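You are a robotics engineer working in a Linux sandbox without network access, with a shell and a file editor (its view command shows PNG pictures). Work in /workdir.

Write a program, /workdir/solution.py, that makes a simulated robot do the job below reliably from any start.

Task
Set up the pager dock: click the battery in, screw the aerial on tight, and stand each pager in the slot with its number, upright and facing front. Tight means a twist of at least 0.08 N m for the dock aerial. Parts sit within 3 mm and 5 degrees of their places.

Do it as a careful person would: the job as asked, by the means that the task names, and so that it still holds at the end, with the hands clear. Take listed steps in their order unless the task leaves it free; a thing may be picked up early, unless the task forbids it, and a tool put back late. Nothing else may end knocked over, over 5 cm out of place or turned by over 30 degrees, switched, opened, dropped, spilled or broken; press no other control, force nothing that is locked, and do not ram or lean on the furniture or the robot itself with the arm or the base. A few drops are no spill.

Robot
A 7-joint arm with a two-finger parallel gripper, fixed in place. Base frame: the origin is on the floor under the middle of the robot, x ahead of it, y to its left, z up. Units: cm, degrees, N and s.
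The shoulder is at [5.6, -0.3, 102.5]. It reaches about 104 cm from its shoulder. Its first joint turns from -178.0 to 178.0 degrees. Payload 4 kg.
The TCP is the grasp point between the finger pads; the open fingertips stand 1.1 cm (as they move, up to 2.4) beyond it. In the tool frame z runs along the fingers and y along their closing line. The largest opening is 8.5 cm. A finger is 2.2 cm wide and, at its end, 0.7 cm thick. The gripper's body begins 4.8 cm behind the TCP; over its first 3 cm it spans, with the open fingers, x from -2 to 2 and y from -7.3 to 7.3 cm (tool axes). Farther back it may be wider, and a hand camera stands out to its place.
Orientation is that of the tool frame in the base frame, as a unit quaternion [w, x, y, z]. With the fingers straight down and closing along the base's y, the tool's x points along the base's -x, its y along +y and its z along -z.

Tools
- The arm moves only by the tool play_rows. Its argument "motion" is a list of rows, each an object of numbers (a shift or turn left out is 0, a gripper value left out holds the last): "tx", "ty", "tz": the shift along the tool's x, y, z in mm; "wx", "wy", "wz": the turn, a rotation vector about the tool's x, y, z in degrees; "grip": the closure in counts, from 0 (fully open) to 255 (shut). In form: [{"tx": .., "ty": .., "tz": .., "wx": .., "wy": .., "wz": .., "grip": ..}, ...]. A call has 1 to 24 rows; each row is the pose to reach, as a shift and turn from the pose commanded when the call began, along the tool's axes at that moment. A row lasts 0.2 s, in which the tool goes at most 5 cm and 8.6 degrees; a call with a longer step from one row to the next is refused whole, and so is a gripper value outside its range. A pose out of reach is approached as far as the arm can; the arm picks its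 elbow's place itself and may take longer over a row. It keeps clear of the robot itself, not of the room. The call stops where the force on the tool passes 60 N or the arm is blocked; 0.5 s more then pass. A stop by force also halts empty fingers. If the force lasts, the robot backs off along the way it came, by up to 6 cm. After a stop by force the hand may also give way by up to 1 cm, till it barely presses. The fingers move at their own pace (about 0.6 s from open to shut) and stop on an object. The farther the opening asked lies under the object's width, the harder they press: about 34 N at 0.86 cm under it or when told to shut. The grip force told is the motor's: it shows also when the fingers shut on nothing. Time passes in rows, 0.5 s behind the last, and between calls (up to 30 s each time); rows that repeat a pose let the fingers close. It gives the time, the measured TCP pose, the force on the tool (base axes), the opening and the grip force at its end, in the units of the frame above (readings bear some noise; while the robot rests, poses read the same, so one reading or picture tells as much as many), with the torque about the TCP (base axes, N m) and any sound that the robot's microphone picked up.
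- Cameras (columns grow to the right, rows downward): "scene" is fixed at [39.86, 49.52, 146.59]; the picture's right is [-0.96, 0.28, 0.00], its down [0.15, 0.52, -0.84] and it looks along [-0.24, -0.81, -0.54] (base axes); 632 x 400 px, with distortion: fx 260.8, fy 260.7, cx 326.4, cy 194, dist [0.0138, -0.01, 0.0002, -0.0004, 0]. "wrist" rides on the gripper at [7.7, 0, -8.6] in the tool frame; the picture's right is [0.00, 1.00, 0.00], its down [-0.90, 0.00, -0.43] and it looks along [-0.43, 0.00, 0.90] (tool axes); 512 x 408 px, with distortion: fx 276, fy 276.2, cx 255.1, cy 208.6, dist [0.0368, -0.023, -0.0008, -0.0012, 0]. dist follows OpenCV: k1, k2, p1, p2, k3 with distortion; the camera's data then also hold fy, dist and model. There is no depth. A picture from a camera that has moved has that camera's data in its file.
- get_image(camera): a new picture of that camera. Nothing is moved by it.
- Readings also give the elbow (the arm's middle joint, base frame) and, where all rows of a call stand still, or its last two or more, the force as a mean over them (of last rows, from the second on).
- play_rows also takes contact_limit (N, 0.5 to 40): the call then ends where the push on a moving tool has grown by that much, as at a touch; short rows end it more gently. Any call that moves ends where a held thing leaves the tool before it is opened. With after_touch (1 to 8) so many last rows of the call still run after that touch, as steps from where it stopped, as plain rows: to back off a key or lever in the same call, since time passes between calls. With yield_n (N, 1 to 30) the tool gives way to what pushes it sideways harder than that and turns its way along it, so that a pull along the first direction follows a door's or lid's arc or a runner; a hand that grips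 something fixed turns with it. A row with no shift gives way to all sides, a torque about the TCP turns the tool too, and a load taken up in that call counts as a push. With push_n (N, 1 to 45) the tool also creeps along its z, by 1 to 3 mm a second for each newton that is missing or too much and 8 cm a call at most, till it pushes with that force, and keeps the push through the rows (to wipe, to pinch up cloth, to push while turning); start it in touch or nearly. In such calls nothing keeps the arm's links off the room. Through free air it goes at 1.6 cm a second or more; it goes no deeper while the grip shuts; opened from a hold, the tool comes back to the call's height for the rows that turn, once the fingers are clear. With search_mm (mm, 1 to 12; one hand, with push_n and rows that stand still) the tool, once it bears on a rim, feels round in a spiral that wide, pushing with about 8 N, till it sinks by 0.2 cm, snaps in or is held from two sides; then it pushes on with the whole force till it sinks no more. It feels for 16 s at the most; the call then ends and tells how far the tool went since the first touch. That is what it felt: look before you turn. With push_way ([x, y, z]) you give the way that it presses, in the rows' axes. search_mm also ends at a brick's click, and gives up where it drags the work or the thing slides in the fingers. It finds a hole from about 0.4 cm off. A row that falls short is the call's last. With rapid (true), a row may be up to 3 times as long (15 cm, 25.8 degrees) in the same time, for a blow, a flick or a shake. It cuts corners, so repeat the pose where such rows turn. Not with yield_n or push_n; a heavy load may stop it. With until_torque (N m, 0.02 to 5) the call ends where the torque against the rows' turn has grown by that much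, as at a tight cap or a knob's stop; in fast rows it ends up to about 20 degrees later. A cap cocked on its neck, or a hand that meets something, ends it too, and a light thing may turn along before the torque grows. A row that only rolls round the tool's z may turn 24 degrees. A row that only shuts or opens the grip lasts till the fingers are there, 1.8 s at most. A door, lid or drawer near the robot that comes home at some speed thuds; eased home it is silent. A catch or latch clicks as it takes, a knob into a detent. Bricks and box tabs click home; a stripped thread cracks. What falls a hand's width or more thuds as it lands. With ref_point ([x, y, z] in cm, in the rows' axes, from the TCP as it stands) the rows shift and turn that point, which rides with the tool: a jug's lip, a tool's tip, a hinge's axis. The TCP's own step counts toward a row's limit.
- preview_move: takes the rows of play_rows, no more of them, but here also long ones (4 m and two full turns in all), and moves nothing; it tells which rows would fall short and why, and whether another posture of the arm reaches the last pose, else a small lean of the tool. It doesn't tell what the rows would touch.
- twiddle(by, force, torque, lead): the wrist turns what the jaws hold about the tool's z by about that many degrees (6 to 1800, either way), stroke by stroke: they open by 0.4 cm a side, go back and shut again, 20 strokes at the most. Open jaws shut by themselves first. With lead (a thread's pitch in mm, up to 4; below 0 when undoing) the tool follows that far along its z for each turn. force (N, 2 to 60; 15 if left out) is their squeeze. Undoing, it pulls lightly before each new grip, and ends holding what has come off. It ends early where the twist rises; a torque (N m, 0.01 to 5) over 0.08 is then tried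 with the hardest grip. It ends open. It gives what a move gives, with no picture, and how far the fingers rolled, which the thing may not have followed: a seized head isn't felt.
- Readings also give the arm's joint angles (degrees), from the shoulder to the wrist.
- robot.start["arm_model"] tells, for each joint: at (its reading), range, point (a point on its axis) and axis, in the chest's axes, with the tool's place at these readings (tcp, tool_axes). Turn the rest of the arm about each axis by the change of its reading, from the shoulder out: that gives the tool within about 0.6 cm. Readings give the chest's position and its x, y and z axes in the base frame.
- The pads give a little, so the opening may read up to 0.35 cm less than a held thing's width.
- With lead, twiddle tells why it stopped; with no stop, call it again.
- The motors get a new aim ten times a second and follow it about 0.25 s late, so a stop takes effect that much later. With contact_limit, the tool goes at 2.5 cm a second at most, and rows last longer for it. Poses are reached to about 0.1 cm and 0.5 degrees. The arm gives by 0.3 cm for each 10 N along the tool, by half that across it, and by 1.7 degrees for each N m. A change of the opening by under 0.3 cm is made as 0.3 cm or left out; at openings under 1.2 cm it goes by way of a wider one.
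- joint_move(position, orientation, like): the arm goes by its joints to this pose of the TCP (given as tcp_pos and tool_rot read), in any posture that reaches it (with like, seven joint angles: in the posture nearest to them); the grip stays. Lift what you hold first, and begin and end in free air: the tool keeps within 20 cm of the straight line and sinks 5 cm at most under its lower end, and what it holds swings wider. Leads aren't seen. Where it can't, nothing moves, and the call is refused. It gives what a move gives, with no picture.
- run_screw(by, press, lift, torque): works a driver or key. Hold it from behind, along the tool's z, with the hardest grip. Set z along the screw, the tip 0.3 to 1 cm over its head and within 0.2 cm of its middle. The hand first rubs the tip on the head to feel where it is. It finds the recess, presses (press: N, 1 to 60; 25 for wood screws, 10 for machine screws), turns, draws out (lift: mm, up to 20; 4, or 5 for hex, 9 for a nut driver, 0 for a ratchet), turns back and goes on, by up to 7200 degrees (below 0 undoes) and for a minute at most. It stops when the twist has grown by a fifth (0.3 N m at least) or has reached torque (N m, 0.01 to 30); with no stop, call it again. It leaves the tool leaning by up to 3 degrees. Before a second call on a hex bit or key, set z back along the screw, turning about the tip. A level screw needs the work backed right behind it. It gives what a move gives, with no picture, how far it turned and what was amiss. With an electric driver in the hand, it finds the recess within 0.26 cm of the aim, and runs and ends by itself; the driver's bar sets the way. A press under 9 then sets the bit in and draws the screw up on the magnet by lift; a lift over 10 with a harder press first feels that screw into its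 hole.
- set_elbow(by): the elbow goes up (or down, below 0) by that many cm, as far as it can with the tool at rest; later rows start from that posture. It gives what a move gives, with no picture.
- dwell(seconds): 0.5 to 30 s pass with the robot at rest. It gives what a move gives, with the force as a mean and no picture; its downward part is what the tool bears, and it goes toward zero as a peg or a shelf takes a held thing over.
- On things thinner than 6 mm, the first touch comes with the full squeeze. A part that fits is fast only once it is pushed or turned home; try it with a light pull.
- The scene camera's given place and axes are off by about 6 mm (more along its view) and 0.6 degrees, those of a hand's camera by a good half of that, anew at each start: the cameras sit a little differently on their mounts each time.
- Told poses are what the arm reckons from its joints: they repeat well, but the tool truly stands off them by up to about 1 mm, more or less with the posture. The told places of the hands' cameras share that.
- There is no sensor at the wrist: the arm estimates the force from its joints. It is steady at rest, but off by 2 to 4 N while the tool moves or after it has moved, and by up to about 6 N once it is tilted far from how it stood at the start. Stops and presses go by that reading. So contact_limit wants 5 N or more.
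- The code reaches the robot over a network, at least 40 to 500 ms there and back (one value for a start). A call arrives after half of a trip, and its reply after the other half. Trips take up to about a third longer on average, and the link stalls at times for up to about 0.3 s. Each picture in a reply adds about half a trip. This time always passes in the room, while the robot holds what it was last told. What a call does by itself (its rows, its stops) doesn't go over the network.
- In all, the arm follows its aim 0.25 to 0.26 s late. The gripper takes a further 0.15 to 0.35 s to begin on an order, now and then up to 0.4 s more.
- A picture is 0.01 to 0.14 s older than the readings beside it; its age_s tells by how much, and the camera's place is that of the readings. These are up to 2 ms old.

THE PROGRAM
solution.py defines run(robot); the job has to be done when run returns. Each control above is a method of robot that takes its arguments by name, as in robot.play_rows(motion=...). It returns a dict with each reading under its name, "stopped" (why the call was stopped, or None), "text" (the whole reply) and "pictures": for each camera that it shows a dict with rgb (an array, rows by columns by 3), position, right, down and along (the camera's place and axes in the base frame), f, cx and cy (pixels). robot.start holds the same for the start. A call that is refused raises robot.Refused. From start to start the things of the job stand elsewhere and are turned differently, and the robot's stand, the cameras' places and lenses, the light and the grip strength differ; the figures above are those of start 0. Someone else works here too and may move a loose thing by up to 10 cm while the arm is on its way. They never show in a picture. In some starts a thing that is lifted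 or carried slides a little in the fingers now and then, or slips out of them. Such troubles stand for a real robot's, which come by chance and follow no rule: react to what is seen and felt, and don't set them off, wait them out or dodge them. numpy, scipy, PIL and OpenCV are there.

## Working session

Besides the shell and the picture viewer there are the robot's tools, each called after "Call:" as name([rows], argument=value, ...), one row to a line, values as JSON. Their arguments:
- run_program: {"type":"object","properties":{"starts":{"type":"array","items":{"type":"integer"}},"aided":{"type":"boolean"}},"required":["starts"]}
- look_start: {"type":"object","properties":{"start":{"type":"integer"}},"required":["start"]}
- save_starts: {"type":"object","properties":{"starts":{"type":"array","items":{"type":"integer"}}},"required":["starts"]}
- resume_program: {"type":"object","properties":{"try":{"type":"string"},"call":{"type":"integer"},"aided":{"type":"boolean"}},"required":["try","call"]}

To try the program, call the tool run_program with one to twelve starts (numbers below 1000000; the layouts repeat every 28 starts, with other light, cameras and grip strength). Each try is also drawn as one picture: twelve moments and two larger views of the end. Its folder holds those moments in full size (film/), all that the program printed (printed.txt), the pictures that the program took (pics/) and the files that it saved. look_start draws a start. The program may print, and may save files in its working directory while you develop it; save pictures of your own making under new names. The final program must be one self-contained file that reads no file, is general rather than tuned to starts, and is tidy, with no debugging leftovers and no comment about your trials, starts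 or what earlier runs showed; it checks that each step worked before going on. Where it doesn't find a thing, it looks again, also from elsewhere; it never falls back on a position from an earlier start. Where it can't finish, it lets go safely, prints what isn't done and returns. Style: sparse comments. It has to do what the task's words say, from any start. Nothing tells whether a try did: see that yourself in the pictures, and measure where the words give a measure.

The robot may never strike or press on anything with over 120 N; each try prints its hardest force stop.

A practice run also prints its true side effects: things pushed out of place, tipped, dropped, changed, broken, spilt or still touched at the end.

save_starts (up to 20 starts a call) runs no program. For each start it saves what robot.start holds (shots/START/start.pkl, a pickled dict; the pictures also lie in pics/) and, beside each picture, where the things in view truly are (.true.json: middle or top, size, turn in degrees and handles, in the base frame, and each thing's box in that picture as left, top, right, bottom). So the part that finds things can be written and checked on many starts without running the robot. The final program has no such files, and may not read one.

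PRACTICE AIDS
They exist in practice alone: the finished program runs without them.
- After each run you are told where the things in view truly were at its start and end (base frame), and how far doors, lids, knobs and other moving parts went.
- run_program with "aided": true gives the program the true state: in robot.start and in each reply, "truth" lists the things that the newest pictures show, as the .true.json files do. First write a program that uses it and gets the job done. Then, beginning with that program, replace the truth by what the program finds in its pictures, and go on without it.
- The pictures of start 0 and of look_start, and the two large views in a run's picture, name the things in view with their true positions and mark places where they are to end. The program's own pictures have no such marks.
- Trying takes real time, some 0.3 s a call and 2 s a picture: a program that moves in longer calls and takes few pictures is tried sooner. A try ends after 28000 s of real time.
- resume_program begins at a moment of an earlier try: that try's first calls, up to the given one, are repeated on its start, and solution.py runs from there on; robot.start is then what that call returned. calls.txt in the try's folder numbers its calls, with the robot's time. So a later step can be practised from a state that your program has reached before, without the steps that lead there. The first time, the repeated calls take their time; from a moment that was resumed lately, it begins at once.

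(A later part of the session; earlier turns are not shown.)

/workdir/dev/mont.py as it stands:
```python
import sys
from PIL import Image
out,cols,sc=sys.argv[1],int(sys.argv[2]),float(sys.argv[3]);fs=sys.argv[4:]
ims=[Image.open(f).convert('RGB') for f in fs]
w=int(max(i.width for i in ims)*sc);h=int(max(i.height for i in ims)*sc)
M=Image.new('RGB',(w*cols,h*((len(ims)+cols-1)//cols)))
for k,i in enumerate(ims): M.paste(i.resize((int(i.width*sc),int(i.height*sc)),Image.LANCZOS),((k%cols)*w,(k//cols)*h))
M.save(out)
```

View /tmp/a.png

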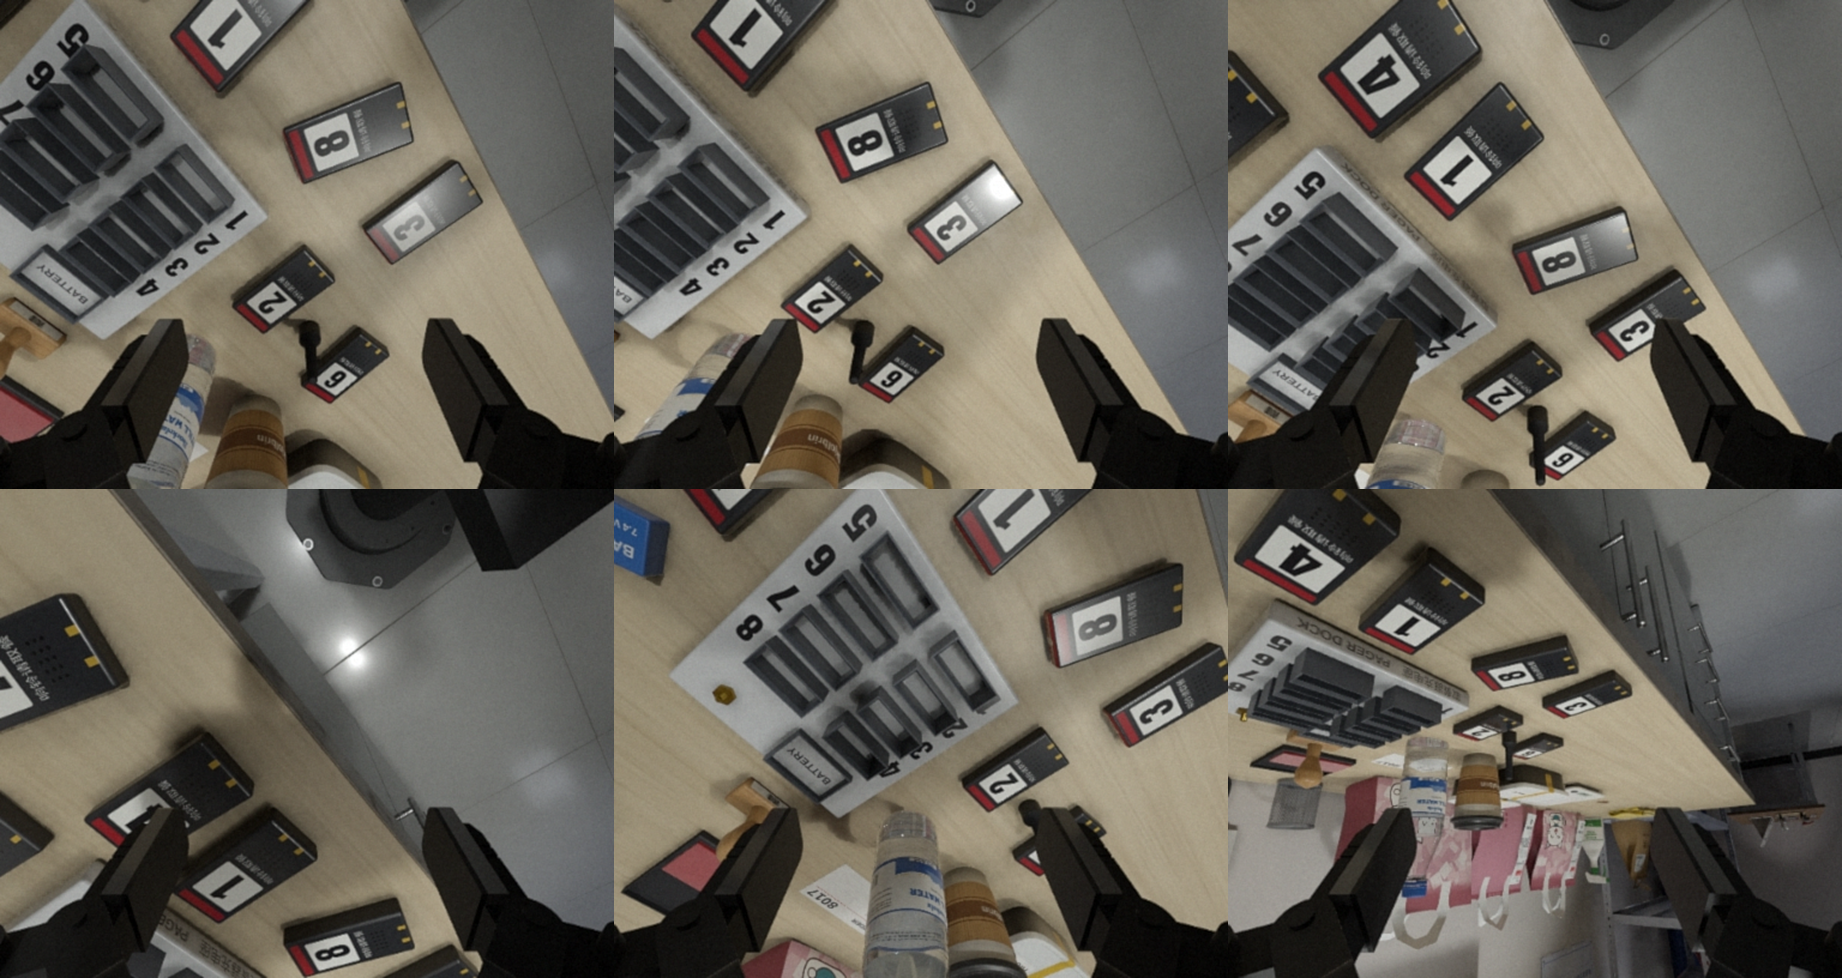

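View /tmp/b.png

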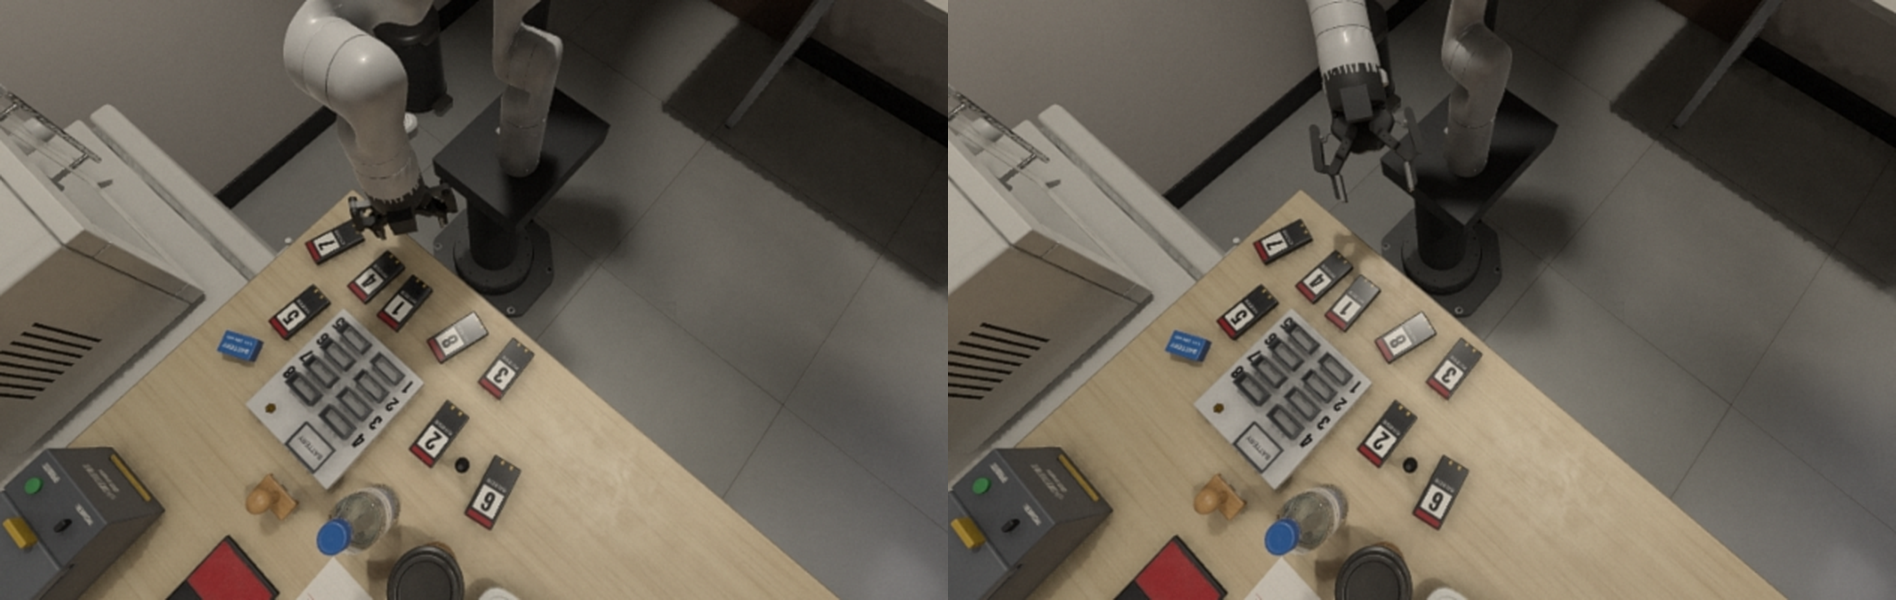

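```bash
cd /workdir && cat > dev/kin.py <<'E'
import numpy as np
from scipy.spatial.transform import Rotation as Rot

def rotv(v):
    """Rotation matrix of a rotation vector in radians."""
    a = np.linalg.norm(v)
    if a < 1e-12:
        return np.eye(3)
    x, y, z = v / a
    K = np.array([[0, -z, y], [z, 0, -x], [-y, x, 0]])
    return np.eye(3) + np.sin(a) * K + (1 - np.cos(a)) * K @ K
def logr(R): return Rot.from_matrix(R).as_rotvec()
def quat_R(q): return Rot.from_quat([q[1],q[2],q[3],q[0]]).as_matrix()
def R_quat(R):
    q=Rot.from_matrix(R).as_quat(); return [float(q[3]),float(q[0]),float(q[1]),float(q[2])]
def Rz(a): return rotv(np.radians([0,0,a]))
def Rx(a): return rotv(np.radians([a,0,0]))
def Ry(a): return rotv(np.radians([0,a,0]))

class Kin:
    def __init__(s, start):
        m = start['arm_model']; C = np.array(start['chest axes']).T; c = np.array(start['chest position'])
        s.q0 = np.array(m['at']); s.lo, s.hi = np.array(m['range']).T
        s.pt = np.array(m['point']) @ C.T + c
        s.ax = np.array(m['axis']) @ C.T; s.ax /= np.linalg.norm(s.ax, axis=1)[:, None]
        s.p0 = C @ np.array(m['tcp']) + c
        s.R0 = Rot.from_matrix(C @ np.array(m['tool_axes']).T).as_matrix()
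    def fk(s, q):
        R = np.eye(3); t = np.zeros(3); P = np.empty((7, 3)); A = np.empty((7, 3))
        for i, d in enumerate(np.radians(np.asarray(q) - s.q0)):
            P[i] = R @ s.pt[i] + t; A[i] = R @ s.ax[i]
            R = R @ rotv(s.ax[i] * d); t = P[i] - R @ s.pt[i]
        return R @ s.p0 + t, R @ s.R0, P, A
    def ik(s, p, R, q, fix=None, margin=4, it=60):
        q = np.array(q, float)
        for _ in range(it):
            pp, RR, P, A = s.fk(q)
            e = np.r_[(p - pp) / 30, logr(R @ RR.T)]
            if np.abs(e).max() < 2e-4: return q
            J = np.r_[np.cross(A, pp - P).T / 30, A.T]
            if fix is not None: J[:, fix] = 0
            for k in range(2):
                dq = np.degrees(J.T @ np.linalg.solve(J @ J.T + 1e-4 * np.eye(6), e))
                out = ((q <= s.lo + margin) & (dq < 0)) | ((q >= s.hi - margin) & (dq > 0))
                if not out.any(): break
                J[:, out] = 0
            q = np.clip(q + dq * min(1, 20 / (np.abs(dq).max() + 1e-9)), s.lo + margin, s.hi - margin)
        return None
    def solve(s, p, R, near, margin=4):
        w = p - 31 * R[:, 2] - s.pt[1]; az = np.degrees(np.arctan2(w[1], w[0])); out = []
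        for q3 in (0, 20, -20, 40, -40, 70, -70):
            for q7 in (-130, 0, 130):
                q = s.ik(p, R, [az, 20, q3, 80, 0, 70, q7], fix=2, margin=margin, it=40)
                if q is not None: out.append(q)
        if not out: return None
        return min(out, key=lambda q: np.abs(q - near).max()*.3 + abs(q[2]))
E
cat > dev/arm0.py <<'E'
import pickle, time, cv2
class A:
    def __init__(s,robot):
        s.r=robot; s.last=robot.start; s.sync(); s.shots=[]; s.k=Kin(robot.start) if 'arm_model' in robot.start else None
    def show(s,tag=''):
        l=s.last
        print(tag,'t',l['t'],'p',l['tcp_pos'],'err',np.round(l['tcp_pos']-s.p,2),np.round(np.degrees(logr(quat_R(l['tool_rot'])@s.R.T)),1),'F',l['wrist_force'],'T',l['torque'],'w',l['width'],l['gripper_force'],'q',l['joint angles'],l['stopped'],[x for x in l['text'].split('\n') if x.split(':')[0] not in ('t','tcp_pos','tool_rot','wrist_force','torque','width','gripper_force','joint angles','elbow','chest position','chest axes',"joints allow a turn about the tool's z of")])
    def jm(s,p,R):
        q=s.k.solve(np.array(p,float),R,np.array(s.last['joint angles']))
        if q is None: print('no ik',p); return False
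        try: s.last=s.r.joint_move(position=[float(x) for x in p],orientation=R_quat(R),like=[float(x) for x in q])
        except s.r.Refused as e: print('refused',e); return False
        s.p=np.array(p,float); s.R=R; s.show('jm want %s'%np.round(q)); 
        pp,RR,_,_=s.k.fk(s.last['joint angles']); print('   fk err',np.round(pp-s.last['tcp_pos'],2))
        return True
    def go(s,p,R=None,step=4.0,astep=7.5,grip=None,**kw):
        R=s.R if R is None else R; p=np.array(p,float)
        while True:
            rv=Rot.from_matrix(s.R.T@R).as_rotvec(degrees=True); d=s.R.T@(p-s.p)
            n=max(1,int(np.ceil(max(np.linalg.norm(d)/step,np.linalg.norm(rv)/astep)))); m=min(n,24)
            rows=[dict(zip(('tx','ty','tz','wx','wy','wz'),map(float,np.r_[d*10,rv]*(i+1)/n))) for i in range(m)]
            if grip is not None:
                for r in rows: r['grip']=grip
            s.last=s.r.play_rows(motion=rows,**kw)
            s.p=s.p+s.R@d*m/n; s.R=s.R@Rot.from_rotvec(rv*m/n,degrees=True).as_matrix()
            if s.last['stopped'] or np.linalg.norm(s.p-s.last['tcp_pos'])>1.5:
                s.show('short'); s.sync(); return s.last
            if m==n: return s.last
    def sync(s):
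        s.p=np.array(s.last['tcp_pos']); s.R=quat_R(s.last['tool_rot'])
    def grip(s,g):
        s.last=s.r.play_rows(motion=[{'grip':g}]); return s.last
    def pic(s,cam='wrist',tag=''):
        r=s.r.get_image(camera=cam); s.shots.append((tag,cam,r,s.last)); return r
    def save(s): pickle.dump(s.shots,open('shots.pkl','wb'))
def truth(r,name):
    for t in r.get('truth',[]):
        if t['name']==name: return t
E
cat dev/kin.py dev/arm0.py > solution.py; cat >> solution.py <<'E'
def run(robot):
    a=A(robot)
    d=truth(robot.start,'pager dock'); D=Rz(d['yaw']); o=np.array([d['centre'][0],d['centre'][1],90.9])
    T=np.array([[0,1,0],[1,0,0],[0,0,-1.]]).T   # camera on the far side
    def cam_at(c,yaw=0,tilt=0):
        R=D@Rz(yaw)@Rx(tilt)@T
        return a.jm(o+D@np.array(c)-R@np.array([7.7,0,-8.7]),R)
    a.go(a.p+[0,0,4]); a.show()
    # hand portraits
    sc=robot.start['pictures']['scene']
    c=sc['position']+sc['along']*30+np.array([-8,8,0]); print(c)
    for yaw in (0,90,180):
        R=D@Rz(yaw)@Rx(70)@T if False else D@Rx(80)@T@Rz(yaw-90)
        if a.jm(c+R[:,2]*8,R):
            a.pic('scene','hand')
            if yaw==0: a.grip(120); a.show(); a.pic('scene','hand'); a.pic('wrist','hand'); a.grip(255); a.show(); a.pic('scene','hand');a.pic('wrist','hand'); a.grip(0)
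    for c,yaw,tilt in [((0,-8,44),0,25),((0,0,30),0,25),((0,0,21),0,25),((4,4,18),0,25),((-2,4,18),0,25),((4,-5,18),0,25),((-4,-5,18),0,25),((4,-18,15),0,25),((16,5,18),0,25),((0,-16,20),0,65),((0,-22,16),0,85),((14,0,18),80,60),((-21,-20,17),0,70)]:
        if cam_at(c,yaw,tilt): r=a.pic(tag=str((c,yaw,tilt)))
    print(r.keys())
    a.save()
E
```

```text
(no output)
```

Call:
run_program(starts=[8], aided=true)

```text
start 8: the program ran to its end; ended at 88 s after 38 calls; force stops 0; side effects: none; picture: runs/005_start8/film.png
truly, at the start (base frame, cm): number six pager middle [45.9, -55.3, 91.6], turned -169.0 degrees; number three pager middle [35.9, -40.5, 91.6], turned -178.0 degrees; number eight pager middle [26.8, -41.9, 91.6], turned 164.0 degrees; number one pager middle [16.4, -43.3, 91.6], turned -177.0 degrees; number four pager middle [9.7, -43.2, 91.6], turned 177.0 degrees; number seven pager middle [-0.2, -43.4, 91.6], turned 163.0 degrees; number two pager middle [34.6, -54.5, 91.6], turned -177.0 degrees; number five pager middle [4.7, -55.6, 91.6], turned 175.0 degrees; dock battery middle [2.2, -65.4, 92.0], turned -155.0 degrees; dock aerial middle [40.2, -55.5, 94.4], turned 180.0 degrees; pager dock middle [19.0, -60.5, 93.1], turned 180.0 degrees; lid middle [35.0, -67.5, 111.9], turned 180.0 degrees; water bottle middle [35.0, -67.5, 101.5], turned 180.0 degrees
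truly, at the end (base frame, cm): number six pager middle [45.9, -55.3, 91.6], turned -169.0 degrees; number three pager middle [35.9, -40.5, 91.6], turned -178.0 degrees; number eight pager middle [26.8, -41.9, 91.6], turned 164.0 degrees; number one pager middle [16.4, -43.3, 91.6], turned -177.0 degrees; number four pager middle [10.5, -43.1, 91.6], turned -175.0 degrees; number seven pager middle [5.6, -42.4, 91.6], turned -171.0 degrees; number two pager middle [34.7, -54.5, 91.6], turned -178.0 degrees; number five pager middle [8.9, -63.5, 91.6], turned 167.0 degrees; dock battery middle [2.2, -65.4, 92.0], turned -155.0 degrees; dock aerial middle [40.2, -55.5, 94.4], turned 180.0 degrees; water bottle middle [35.9, -67.5, 101.5], turned -180.0 degrees; takeaway cup middle [46.0, -67.5, 96.5], turned 180.0 degrees; lid middle [46.0, -67.7, 102.5], turned 180.0 degrees; pager dock middle [23.6, -61.3, 93.1], turned -179.0 degrees; lid middle [35.9, -67.5, 111.9], turned -180.0 degrees; taped box of rice middle [61.0, -67.5, 93.4], turned -177.0 degrees
truly, parts that move: power slider slides from 0 (shut) to 12 (open) mm: 12 at the start, 12 to 12 on the way, 12 at the end; print key slides from 0 (shut) to 2 (open) mm: -0 at the start, -0 to -0 on the way, -0 at the end
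 0.1 q [-72.1, 23.8, 2.3, 89.0, 8.6, 43.5, -21.0] None []
   fk err [ 0.01  0.04 -0.01]
jm want [-80.  29.   0.  86.   7.  40. -15.] t 43.1 p [15.02, -61.14, 97.73] err [ 0.02  0.06 -0.03] [ 0.1  0.1 -0.1] F [-1.3, -1.0, -0.5] T [0.2, -0.27, 0.01] w 8.49 0.0 q [-78.6, 29.1, 1.4, 86.1, 5.8, 40.4, -14.0] None []
   fk err [-0.04  0.01  0.05]
jm want [-73.  31.   0.  83.  11.  43. -23.] t 44.6 p [21.03, -61.22, 97.7] err [ 0.03 -0.02 -0.06] [ 0.   0.1 -0.1] F [-1.2, 0.9, 0.5] T [-0.05, -0.24, 0.06] w 8.49 0.0 q [-71.6, 31.0, 1.7, 82.9, 9.6, 42.6, -22.9] None []
   fk err [0.   0.05 0.04]
jm want [-77.  19.   0. 103.  10.  34. -20.] t 46.6 p [14.98, -52.12, 97.76] err [-0.02  0.08 -0.  ] [-0.1  0.  -0.2] F [-1.1, -2.8, 1.2] T [0.39, -0.21, -0.01] w 8.49 0.1 q [-75.7, 18.4, 1.9, 103.4, 8.7, 33.9, -18.9] None []
   fk err [-0.02 -0.05  0.06]
jm want [-67.  22.   0.  99.  16.  38. -34.] t 48.4 p [23.01, -52.2, 97.75] err [ 0.01 -0.   -0.01] [-0.   0.2 -0. ] F [-2.0, -1.9, -0.6] T [0.28, -0.2, 0.11] w 8.49 0.1 q [-66.9, 21.7, -0.5, 98.4, 16.5, 38.0, -34.6] None []
   fk err [ 0.01 -0.02  0.  ]
jm want [-71.   6.   0. 127.  19.  24. -35.] t 50.7 p [14.94, -39.2, 94.74] err [-0.06 -0.   -0.02] [-0.1  0.1 -0.1] F [-0.2, -0.3, -0.3] T [0.12, -0.14, -0.01] w 8.49 0.0 q [-68.8, 6.3, 2.6, 126.9, 18.9, 24.1, -34.5] None []
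   fk err [0.02 0.03 0.  ]
jm want [-94.  30.   0.  85.  -2.  40.   5.] t 53.8 p [3.01, -62.22, 97.74] err [ 0.01 -0.02 -0.02] [ 0.3 -0.   0. ] F [0.1, -0.8, 0.3] T [0.15, -0.1, -0.1] w 8.49 0.0 q [-92.9, 29.7, 1.1, 85.1, -3.2, 40.6, 5.7] None []
   fk err [-0.   -0.02 -0.02]
jm want [ -59.   18.    0.  140.  140.   47. -165.] t 63.5 p [19.03, -49.16, 100.25] err [ 0.03 -0.03  0.01] [ 0.2 -0.1 -0.1] F [-1.8, -0.6, -1.3] T [0.04, -0.36, 0.0] w 8.51 0.0 q [-60.7, 18.0, -2.7, 139.7, 138.8, 47.2, -163.2] None []
   fk err [ 0.03 -0.01  0.01]
no ik [ 19.         -46.49579465  98.47104586]
jm want [-113.   53.    0.   65.  -58.   86.  120.] t 79.1 p [8.61, -61.15, 97.88] err [-0.02 -0.01 -0.  ] [-0.   0.1  0.2] F [0.1, -2.2, -1.5] T [0.3, -0.21, 0.26] w 8.51 0.1 q [-113.8, 52.7, -1.9, 65.0, -56.4, 85.7, 119.7] None []
   fk err [-0.01  0.02  0.04]
jm want [-12.  37.  20. 120. -76. -50.  22.] t 87.5 p [39.99, -46.04, 97.7] err [-0.01  0.    0.01] [0.1 0.  0.3] F [-0.5, 0.2, -2.3] T [-0.25, -0.29, -0.24] w 8.49 0.0 q [-11.9, 36.5, 20.7, 119.8, -75.3, -49.1, 22.3] None []
   fk err [-0.03 -0.01 -0.02]
dict_keys(['stopped', 'text', 'taken', 'truth', 'pictures'])
```

```bash
cd /workdir/runs/005_start8; cut -c1-260 printed.txt | head -22; ls pics | grep png | tr '\n' ' '; python3 - <<'E'
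import pickle
from PIL import Image
S=pickle.load(open('shots.pkl','rb'))
for i,(tag,cam,r,l) in enumerate(S):
    Image.fromarray(r['pictures'][cam]['rgb']).save(f'/tmp/s{i}.png'); print(i,tag,cam,[t['centre'] for t in r['truth'] if t['name']=='pager dock'])
E
cd /tmp; python3 /workdir/dev/mont.py a.png 3 1 s0.png s1.png s3.png s5.png s6.png s2.png
```

```text
 t 1.3 p [23.65, -29.27, 117.24] err [ 0.04  0.03 -0.01] [0. 0. 0.] F [-1.1, -1.8, -1.5] T [0.34, -0.16, -0.08] w 8.51 0.0 q [-57.3, 4.0, 2.2, 79.1, -0.2, 96.9, -120.6] None []
[ 25.793 -34.867 133.807]
jm want [-32. -10.   0. 111.  85.  57.  -7.] t 7.9 p [25.75, -42.75, 132.44] err [-0.04 -0.    0.02] [-0.  -0.1 -0.1] F [-1.4, -0.4, -2.1] T [-0.22, -0.39, -0.11] w 8.51 0.0 q [-32.3, -10.3, -0.2, 111.4, 85.2, 57.0, -6.9] None []
   fk err [-0.05 -0.03  0.  ]
 t 9.3 p [25.77, -42.74, 132.45] err [-0.02  0.01  0.03] [-0.  -0.1 -0.1] F [-1.5, -0.4, -2.1] T [-0.22, -0.4, -0.08] w 4.53 0.1 q [-32.3, -10.3, -0.2, 111.3, 85.1, 57.0, -6.8] None ['mean force: [-1.41, -0.21, -1.98]']
 t 11.6 p [25.77, -42.73, 132.45] err [-0.02  0.02  0.03] [-0.  -0.1 -0.1] F [-1.6, -0.3, -1.8] T [-0.17, -0.41, -0.07] w 0.0 33.6 q [-32.3, -10.3, -0.2, 111.3, 85.1, 57.0, -6.8] None ['mean force: [-1.41, -0.24, -2.0]']
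jm want [-32. -10.   0. 111.  85.  57. -97.] t 19.1 p [25.8, -42.73, 132.44] err [0.01 0.02 0.02] [-0.2 -0.   0.1] F [-0.1, -0.5, -2.3] T [-0.17, -0.19, -0.21] w 8.49 0.1 q [-32.8, -10.3, -0.6, 111.6, 85.4, 56.6, -97.0] None []
   fk err [ 0.04 -0.04 -0.07]
jm want [ -85.  -14.  -40.  111. -103.  -42.   -4.] t 29.7 p [25.77, -42.73, 132.46] err [-0.02  0.02  0.04] [-0.2 -0.   0. ] F [-0.3, -0.4, -1.2] T [0.01, -0.26, -0.17] w 8.51 0.1 q [-81.2, -12.9, -37.4, 110.8, -101.2, -43.4, -4.8] None []
   fk err [-0.   -0.   -0.01]
jm want [-70.  11.   0.  64.   8.  81. -19.] t 37.4 p [19.05, -49.24, 123.75] err [ 0.05 -0.04 -0.01] [-0.2  0.   0. ] F [-0.4, -3.1, -0.9] T [0.43, -0.16, 0.02] w 8.49 0.1 q [-71.4, 10.9, -1.5, 64.4, 8.8, 80.9, -19.6] None []
   fk err [-0.01 -0.01  0.04]
jm want [-74.  21.   0.  77.   8.  59. -19.] t 39.7 p [18.98, -57.2, 109.73] err [-0.02 -0.   -0.03] [-0.   0.2 -0. ] F [-1.2, 0.7, 0.5] T [-0.03, -0.17, -0.04] w 8.49 0.0 q [-73.1, 20.7, 0.9, 76.8, 7.7, 58.7, -18.9] None []
   fk err [-0.03 -0.02 -0.06]
jm want [-74.  24.   0.  89.  10.  44. -22.] t 41.7 p [18.94, -57.2, 100.73] err [-0.06 -0.   -0.03] [ 0.   0.1 -0.1] F [-1.7, -1.6, 0.3] T [0.3, -0.26, 0.01] w 8.49 0.1 q [-72.1, 23.8, 2.3, 89.0, 8.6, 43.5, -21.0] None []
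   fk err [ 0.01  0.04 -0.01]
jm want [-80.  29.   0.  86.   7.  40. -15.] t 43.1 p [15.02, -61.14, 97.73] err [ 0.02  0.06 -0.03] [ 0.1  0.1 -0.1] F [-1.3, -1.0, -0.5] T [0.2, -0.27, 0.01] w 8.49 0.0 q [-78.6, 29.1, 1.4, 86.1, 5.8, 40.4, -14.0] None []
   fk err [-0.04  0.01  0.05]
jm want [-73.  31.   0.  83.  11.  43. -23.] t 44.6 p [21.03, -61.22, 97.7] err [ 0.03 -0.02 -0.06] [ 0.   0.1 -0.1] F [-1.2, 0.9, 0.5] T [-0.05, -0.24, 0.06] w 8.49 0.0 q [-71.6, 31.0, 1.7, 82.9, 9.6, 42.6, -22.9] None []
   fk err [0.   0.05 0.04]
jm want [-77.  19.   0. 103.  10.  34. -20.] t 46.6 p [14.98, -52.12, 97.76] err [-0.02  0.08 -0.  ] [-0.1  0.  -0.2] F [-1.1, -2.8, 1.2] T [0.39, -0.21, -0.01] w 8.49 0.1 q [-75.7, 18.4, 1.9, 103.4, 8.7, 33.9, -18.9] None []
   fk err [-0.02 -0.05  0.06]
000_scene.png 000_wrist.png 004_scene.png 006_scene.png 007_wrist.png 009_scene.png 010_wrist.png 014_scene.png 017_scene.png 020_wrist.png 022_wrist.png 024_wrist.png 027_wrist.png 029_wrist.png 031_wrist.png 034_wrist.png 036_wrist.png 039_wrist.png 042_wrist.png 045_wrist.png 048_wrist.png 0 hand scene [[19.0, -60.5, 93.1]]
1 hand scene [[19.0, -60.5, 93.1]]
2 hand wrist [[19.0, -60.5, 93.1]]
3 hand scene [[19.0, -60.5, 93.1]]
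4 hand wrist [[19.0, -60.5, 93.1]]
5 hand scene [[19.0, -60.5, 93.1]]
6 hand scene [[19.0, -60.5, 93.1]]
7 ((0, -8, 44), 0, 25) wrist [[19.0, -60.5, 93.1]]
8 ((0, 0, 30), 0, 25) wrist [[19.0, -60.5, 93.1]]
9 ((0, 0, 21), 0, 25) wrist [[19.0, -60.5, 93.1]]
10 ((4, 4, 18), 0, 25) wrist [[19.0, -60.5, 93.1]]
11 ((-2, 4, 18), 0, 25) wrist [[19.0, -60.5, 93.1]]
12 ((4, -5, 18), 0, 25) wrist [[19.0, -60.5, 93.1]]
13 ((-4, -5, 18), 0, 25) wrist [[19.0, -60.5, 93.1]]
14 ((4, -18, 15), 0, 25) wrist [[19.0, -60.5, 93.1]]
15 ((16, 5, 18), 0, 25) wrist [[19.0, -60.5, 93.1]]
16 ((0, -16, 20), 0, 65) wrist [[19.0, -60.5, 93.1]]
17 ((14, 0, 18), 80, 60) wrist [[23.6, -61.3, 93.1]]
18 ((-21, -20, 17), 0, 70) wrist [[23.6, -61.3, 93.1]]
```

View /tmp/a.png

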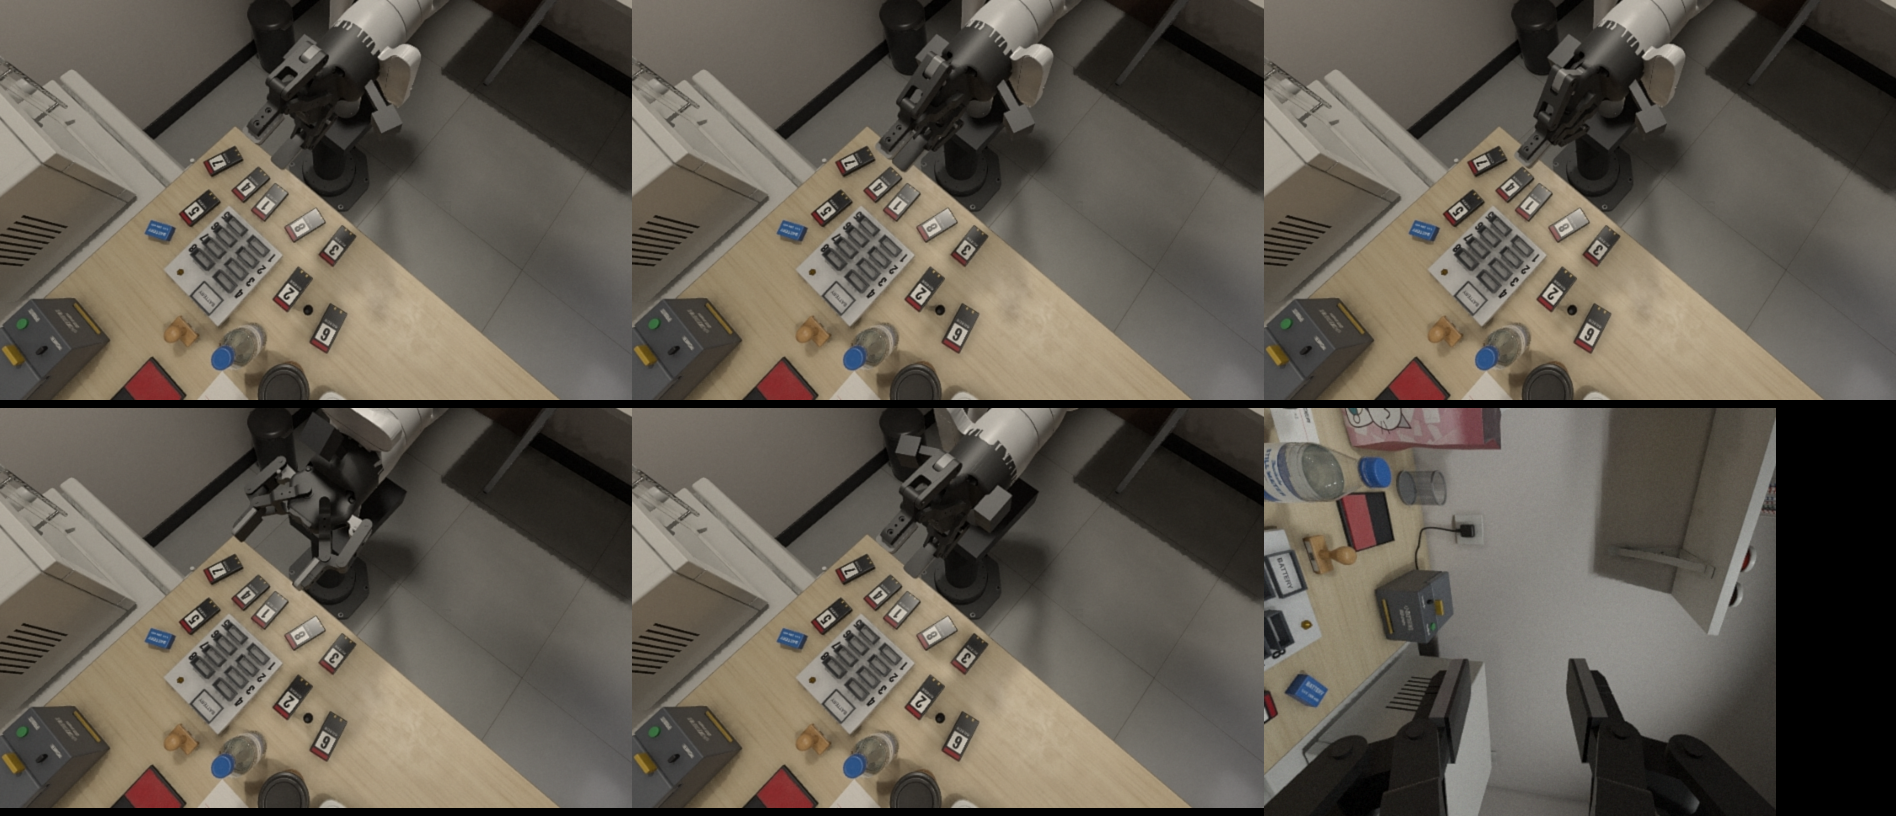

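```bash
cd /workdir; cat > dev/cam.py <<'E'
import numpy as np, cv2, pickle
from kin import *
def proj(pic,X):
    X=np.atleast_2d(X); C=np.array([pic['right'],pic['down'],pic['along']]); Y=(X-pic['position'])@C.T
    x,y=Y[:,0]/Y[:,2],Y[:,1]/Y[:,2]; k1,k2,p1,p2,k3=pic['dist']; r=x*x+y*y; g=1+k1*r+k2*r*r
    return np.c_[pic['f']*(x*g+2*p1*x*y+p2*(r+2*x*x))+pic['cx'],pic['fy']*(y*g+p1*(r+2*y*y)+2*p2*x*y)+pic['cy']]
def ortho(pic,o,u,v,ur,vr,s):
    U,V=np.meshgrid(np.arange(ur[0],ur[1],1/s),np.arange(vr[1],vr[0],-1/s))
    P=proj(pic,o+U.reshape(-1,1)*u+V.reshape(-1,1)*v).astype(np.float32).reshape(*U.shape,2)
    return cv2.remap(pic['rgb'],P[...,0],P[...,1],cv2.INTER_CUBIC)
def grid(im,ur,vr,s,step=2,col=(0,255,0)):
    im=im.copy(); ov=im.copy()
    for u in np.arange(np.ceil(ur[0]/step)*step,ur[1],step):
        x=int(round((u-ur[0])*s)); cv2.line(ov,(x,0),(x,im.shape[0]),col,1); cv2.putText(im,'%g'%u,(x+2,12),0,.4,(255,255,0));cv2.putText(ov,'%g'%u,(x+2,12),0,.4,(255,255,0))
    for v in np.arange(np.ceil(vr[0]/step)*step,vr[1],step):
        y=int(round((vr[1]-v)*s)); cv2.line(ov,(0,y),(im.shape[1],y),col,1); cv2.putText(im,'%g'%v,(2,y-2),0,.4,(255,255,0));cv2.putText(ov,'%g'%v,(2,y-2),0,.4,(255,255,0))
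    return cv2.addWeighted(im,.7,ov,.3,0)
E
cd dev; python3 - <<'E'
from cam import *
from PIL import Image
S=pickle.load(open('../runs/005_start8/shots.pkl','rb'))
out=[]
for i,ax in ((0,0),(6,0),(5,1)):
    tag,cam,r,l=S[i]; R=quat_R(l['tool_rot']); p=np.array(l['tcp_pos']); pic=r['pictures'][cam]
    print('cam in tool',R.T@(pic['position']-p))
    ur,vr=(-12,12),(-26,4)
    im=ortho(pic,p,R[:,ax],R[:,2],ur,vr,26); im=(255*(im/255.)**.6).astype(np.uint8)
    out.append(grid(im,ur,vr,26))
Image.fromarray(np.hstack(out)).save('/tmp/a.png')
E
cd /tmp; python3 /workdir/dev/mont.py b.png 3 1.25 s8.png s9.png s10.png s11.png s12.png s14.png s15.png s16.png s17.png
```

```text
cam in tool [14.1793055  30.65801535  1.80343847]
cam in tool [-14.11       -30.65814384   1.9311956 ]
cam in tool [ 30.67818006 -14.07084494   1.9884393 ]
```

View /tmp/a.png

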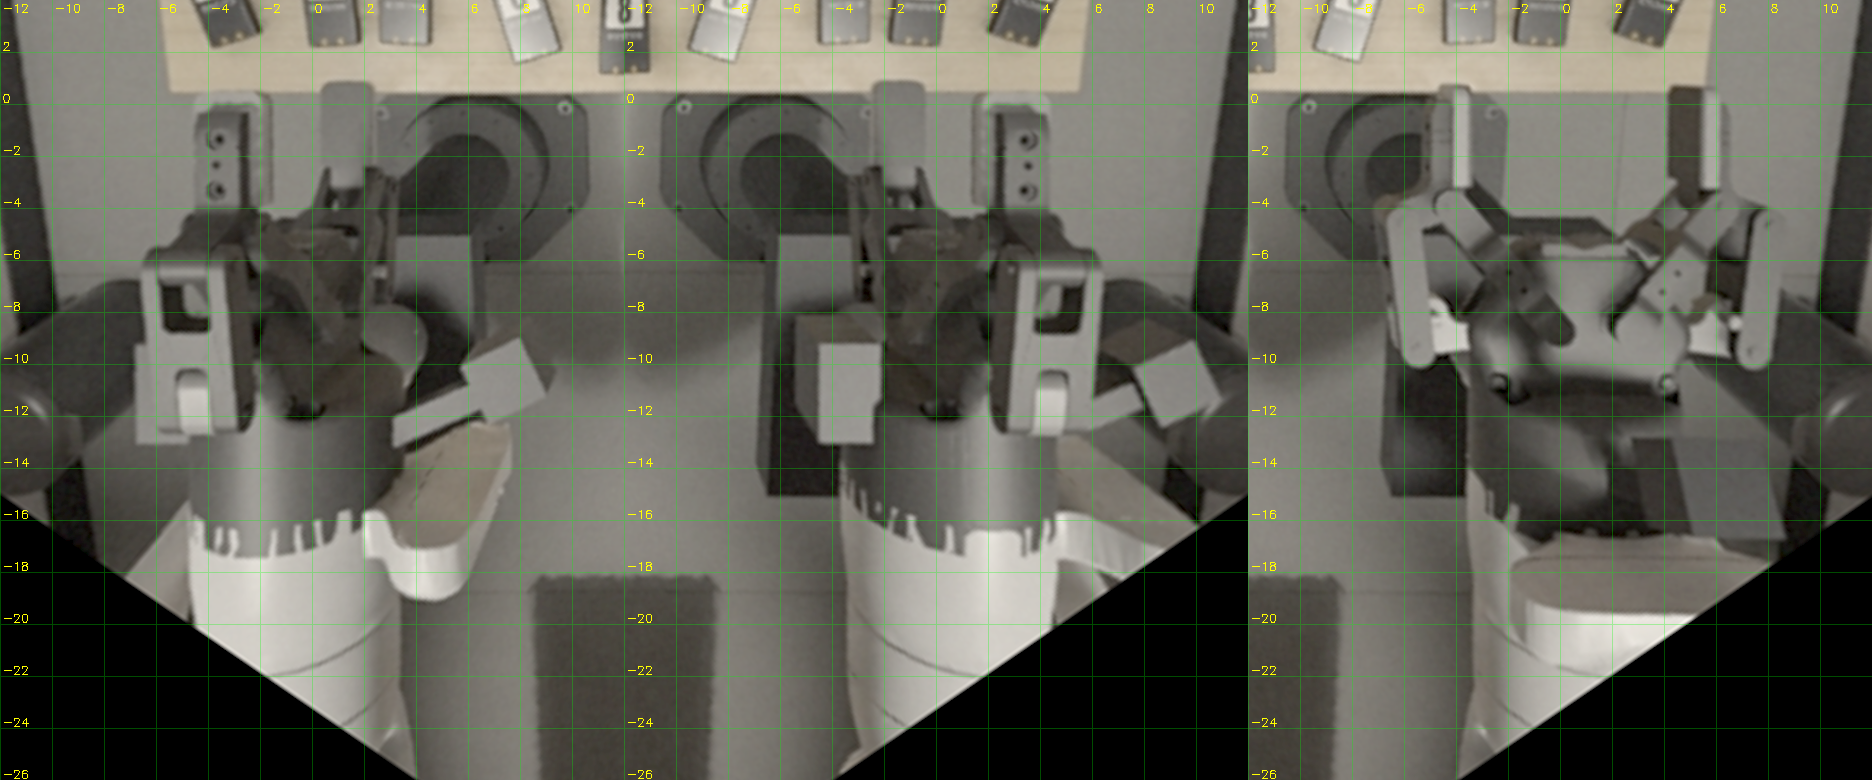

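View /tmp/b.png

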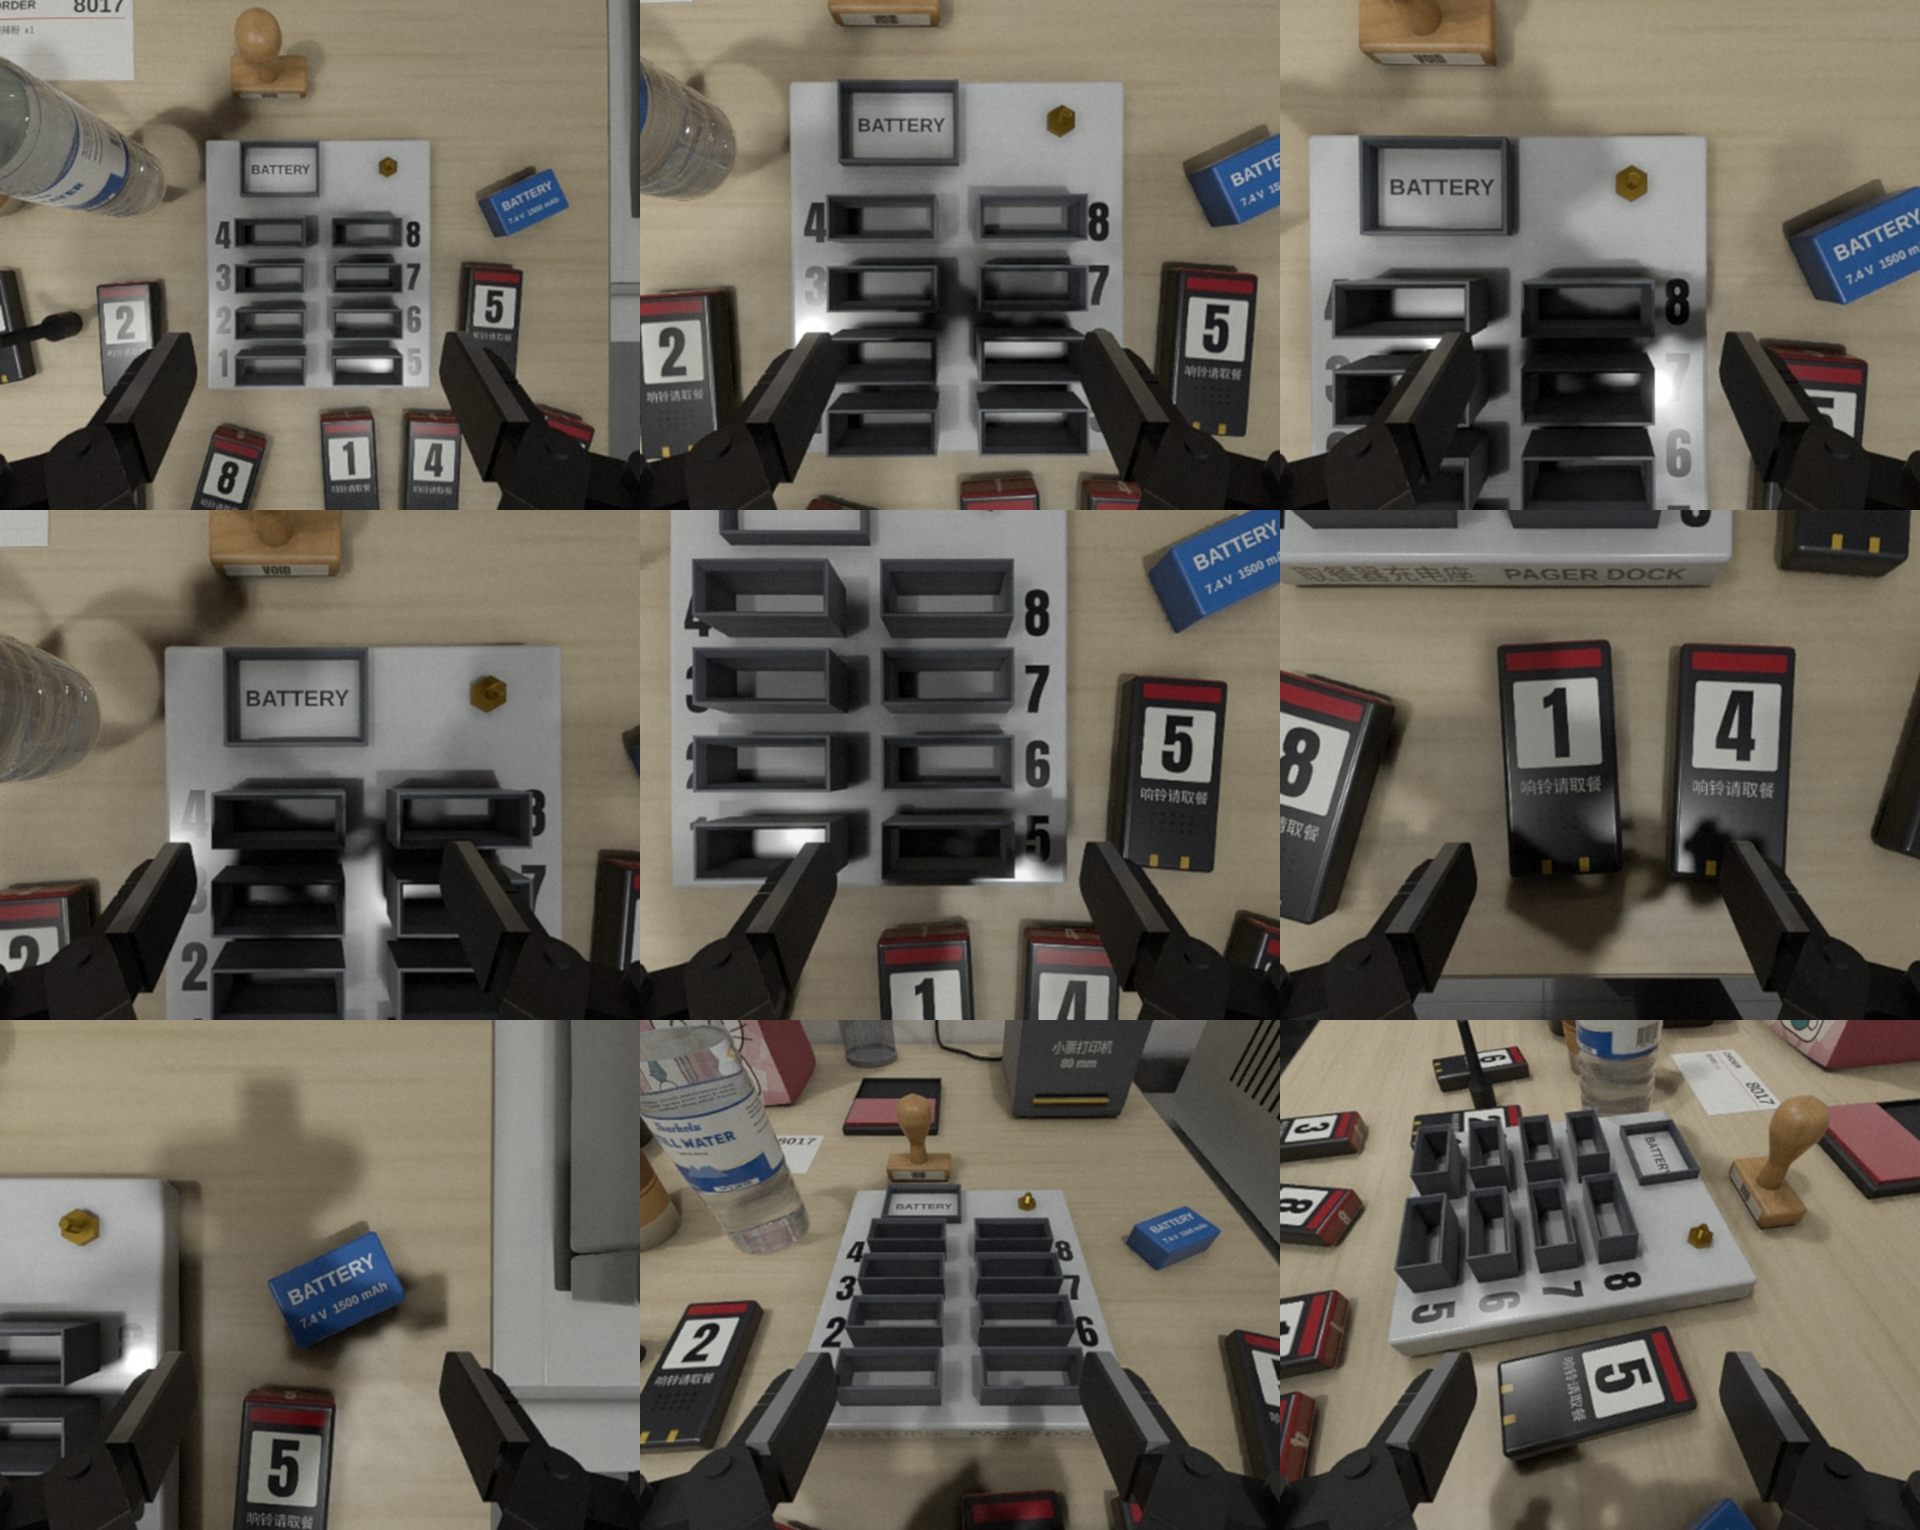

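```bash
cd /workdir/dev; python3 - <<'E'
from cam import *
from PIL import Image
S=pickle.load(open('../runs/005_start8/shots.pkl','rb'))
D=Rz(180);o=np.array([19,-60.5,90.9])
out=[]
for i,z in ((8,2.0),(12,4.4)):
    tag,cam,r,l=S[i]; pic=r['pictures'][cam]
    ur,vr=(-10,10),(-11,11)
    im=ortho(pic,o+[0,0,z],D[:,0],D[:,1],ur,vr,45); im=(255*(im/255.)**.6).astype(np.uint8)
    out.append(grid(im,ur,vr,45,1))
Image.fromarray(np.hstack(out)).save('/tmp/a.png')
print([t for t in S[14][2]['truth'] if 'one' in t['name']])
out=[]
pic=S[14][2]['pictures']['wrist']; D=Rz(-177); ur,vr=(-3.5,3.5),(-5.5,5.5)
im=ortho(pic,np.array([16.4,-43.3,92.4]),D[:,0],D[:,1],ur,vr,80); im=(255*(im/255.)**.6).astype(np.uint8); out.append(grid(im,ur,vr,80,1))
pic=S[15][2]['pictures']['wrist']; D=Rz(-155); ur,vr=(-3.5,3.5),(-5.5,5.5)
im=ortho(pic,np.array([2.2,-65.4,93.1]),D[:,0],D[:,1],ur,vr,80); im=(255*(im/255.)**.6).astype(np.uint8); out.append(grid(im,ur,vr,80,1))
pic=S[17][2]['pictures']['wrist']; 
im=cv2.resize(pic['rgb'][60:220,260:380],None,fx=5.5,fy=5.5,interpolation=cv2.INTER_CUBIC); out.append(im)
Image.fromarray(np.hstack(out)).save('/tmp/b.png')
E
```

```text
[{'name': 'number one pager', 'centre': [16.4, -43.3, 91.6], 'size': [4.5, 1.5, 9.2], 'yaw': -177.0, 'tilt': 90, 'foot_top_z': [90.9, 92.4]}]
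```

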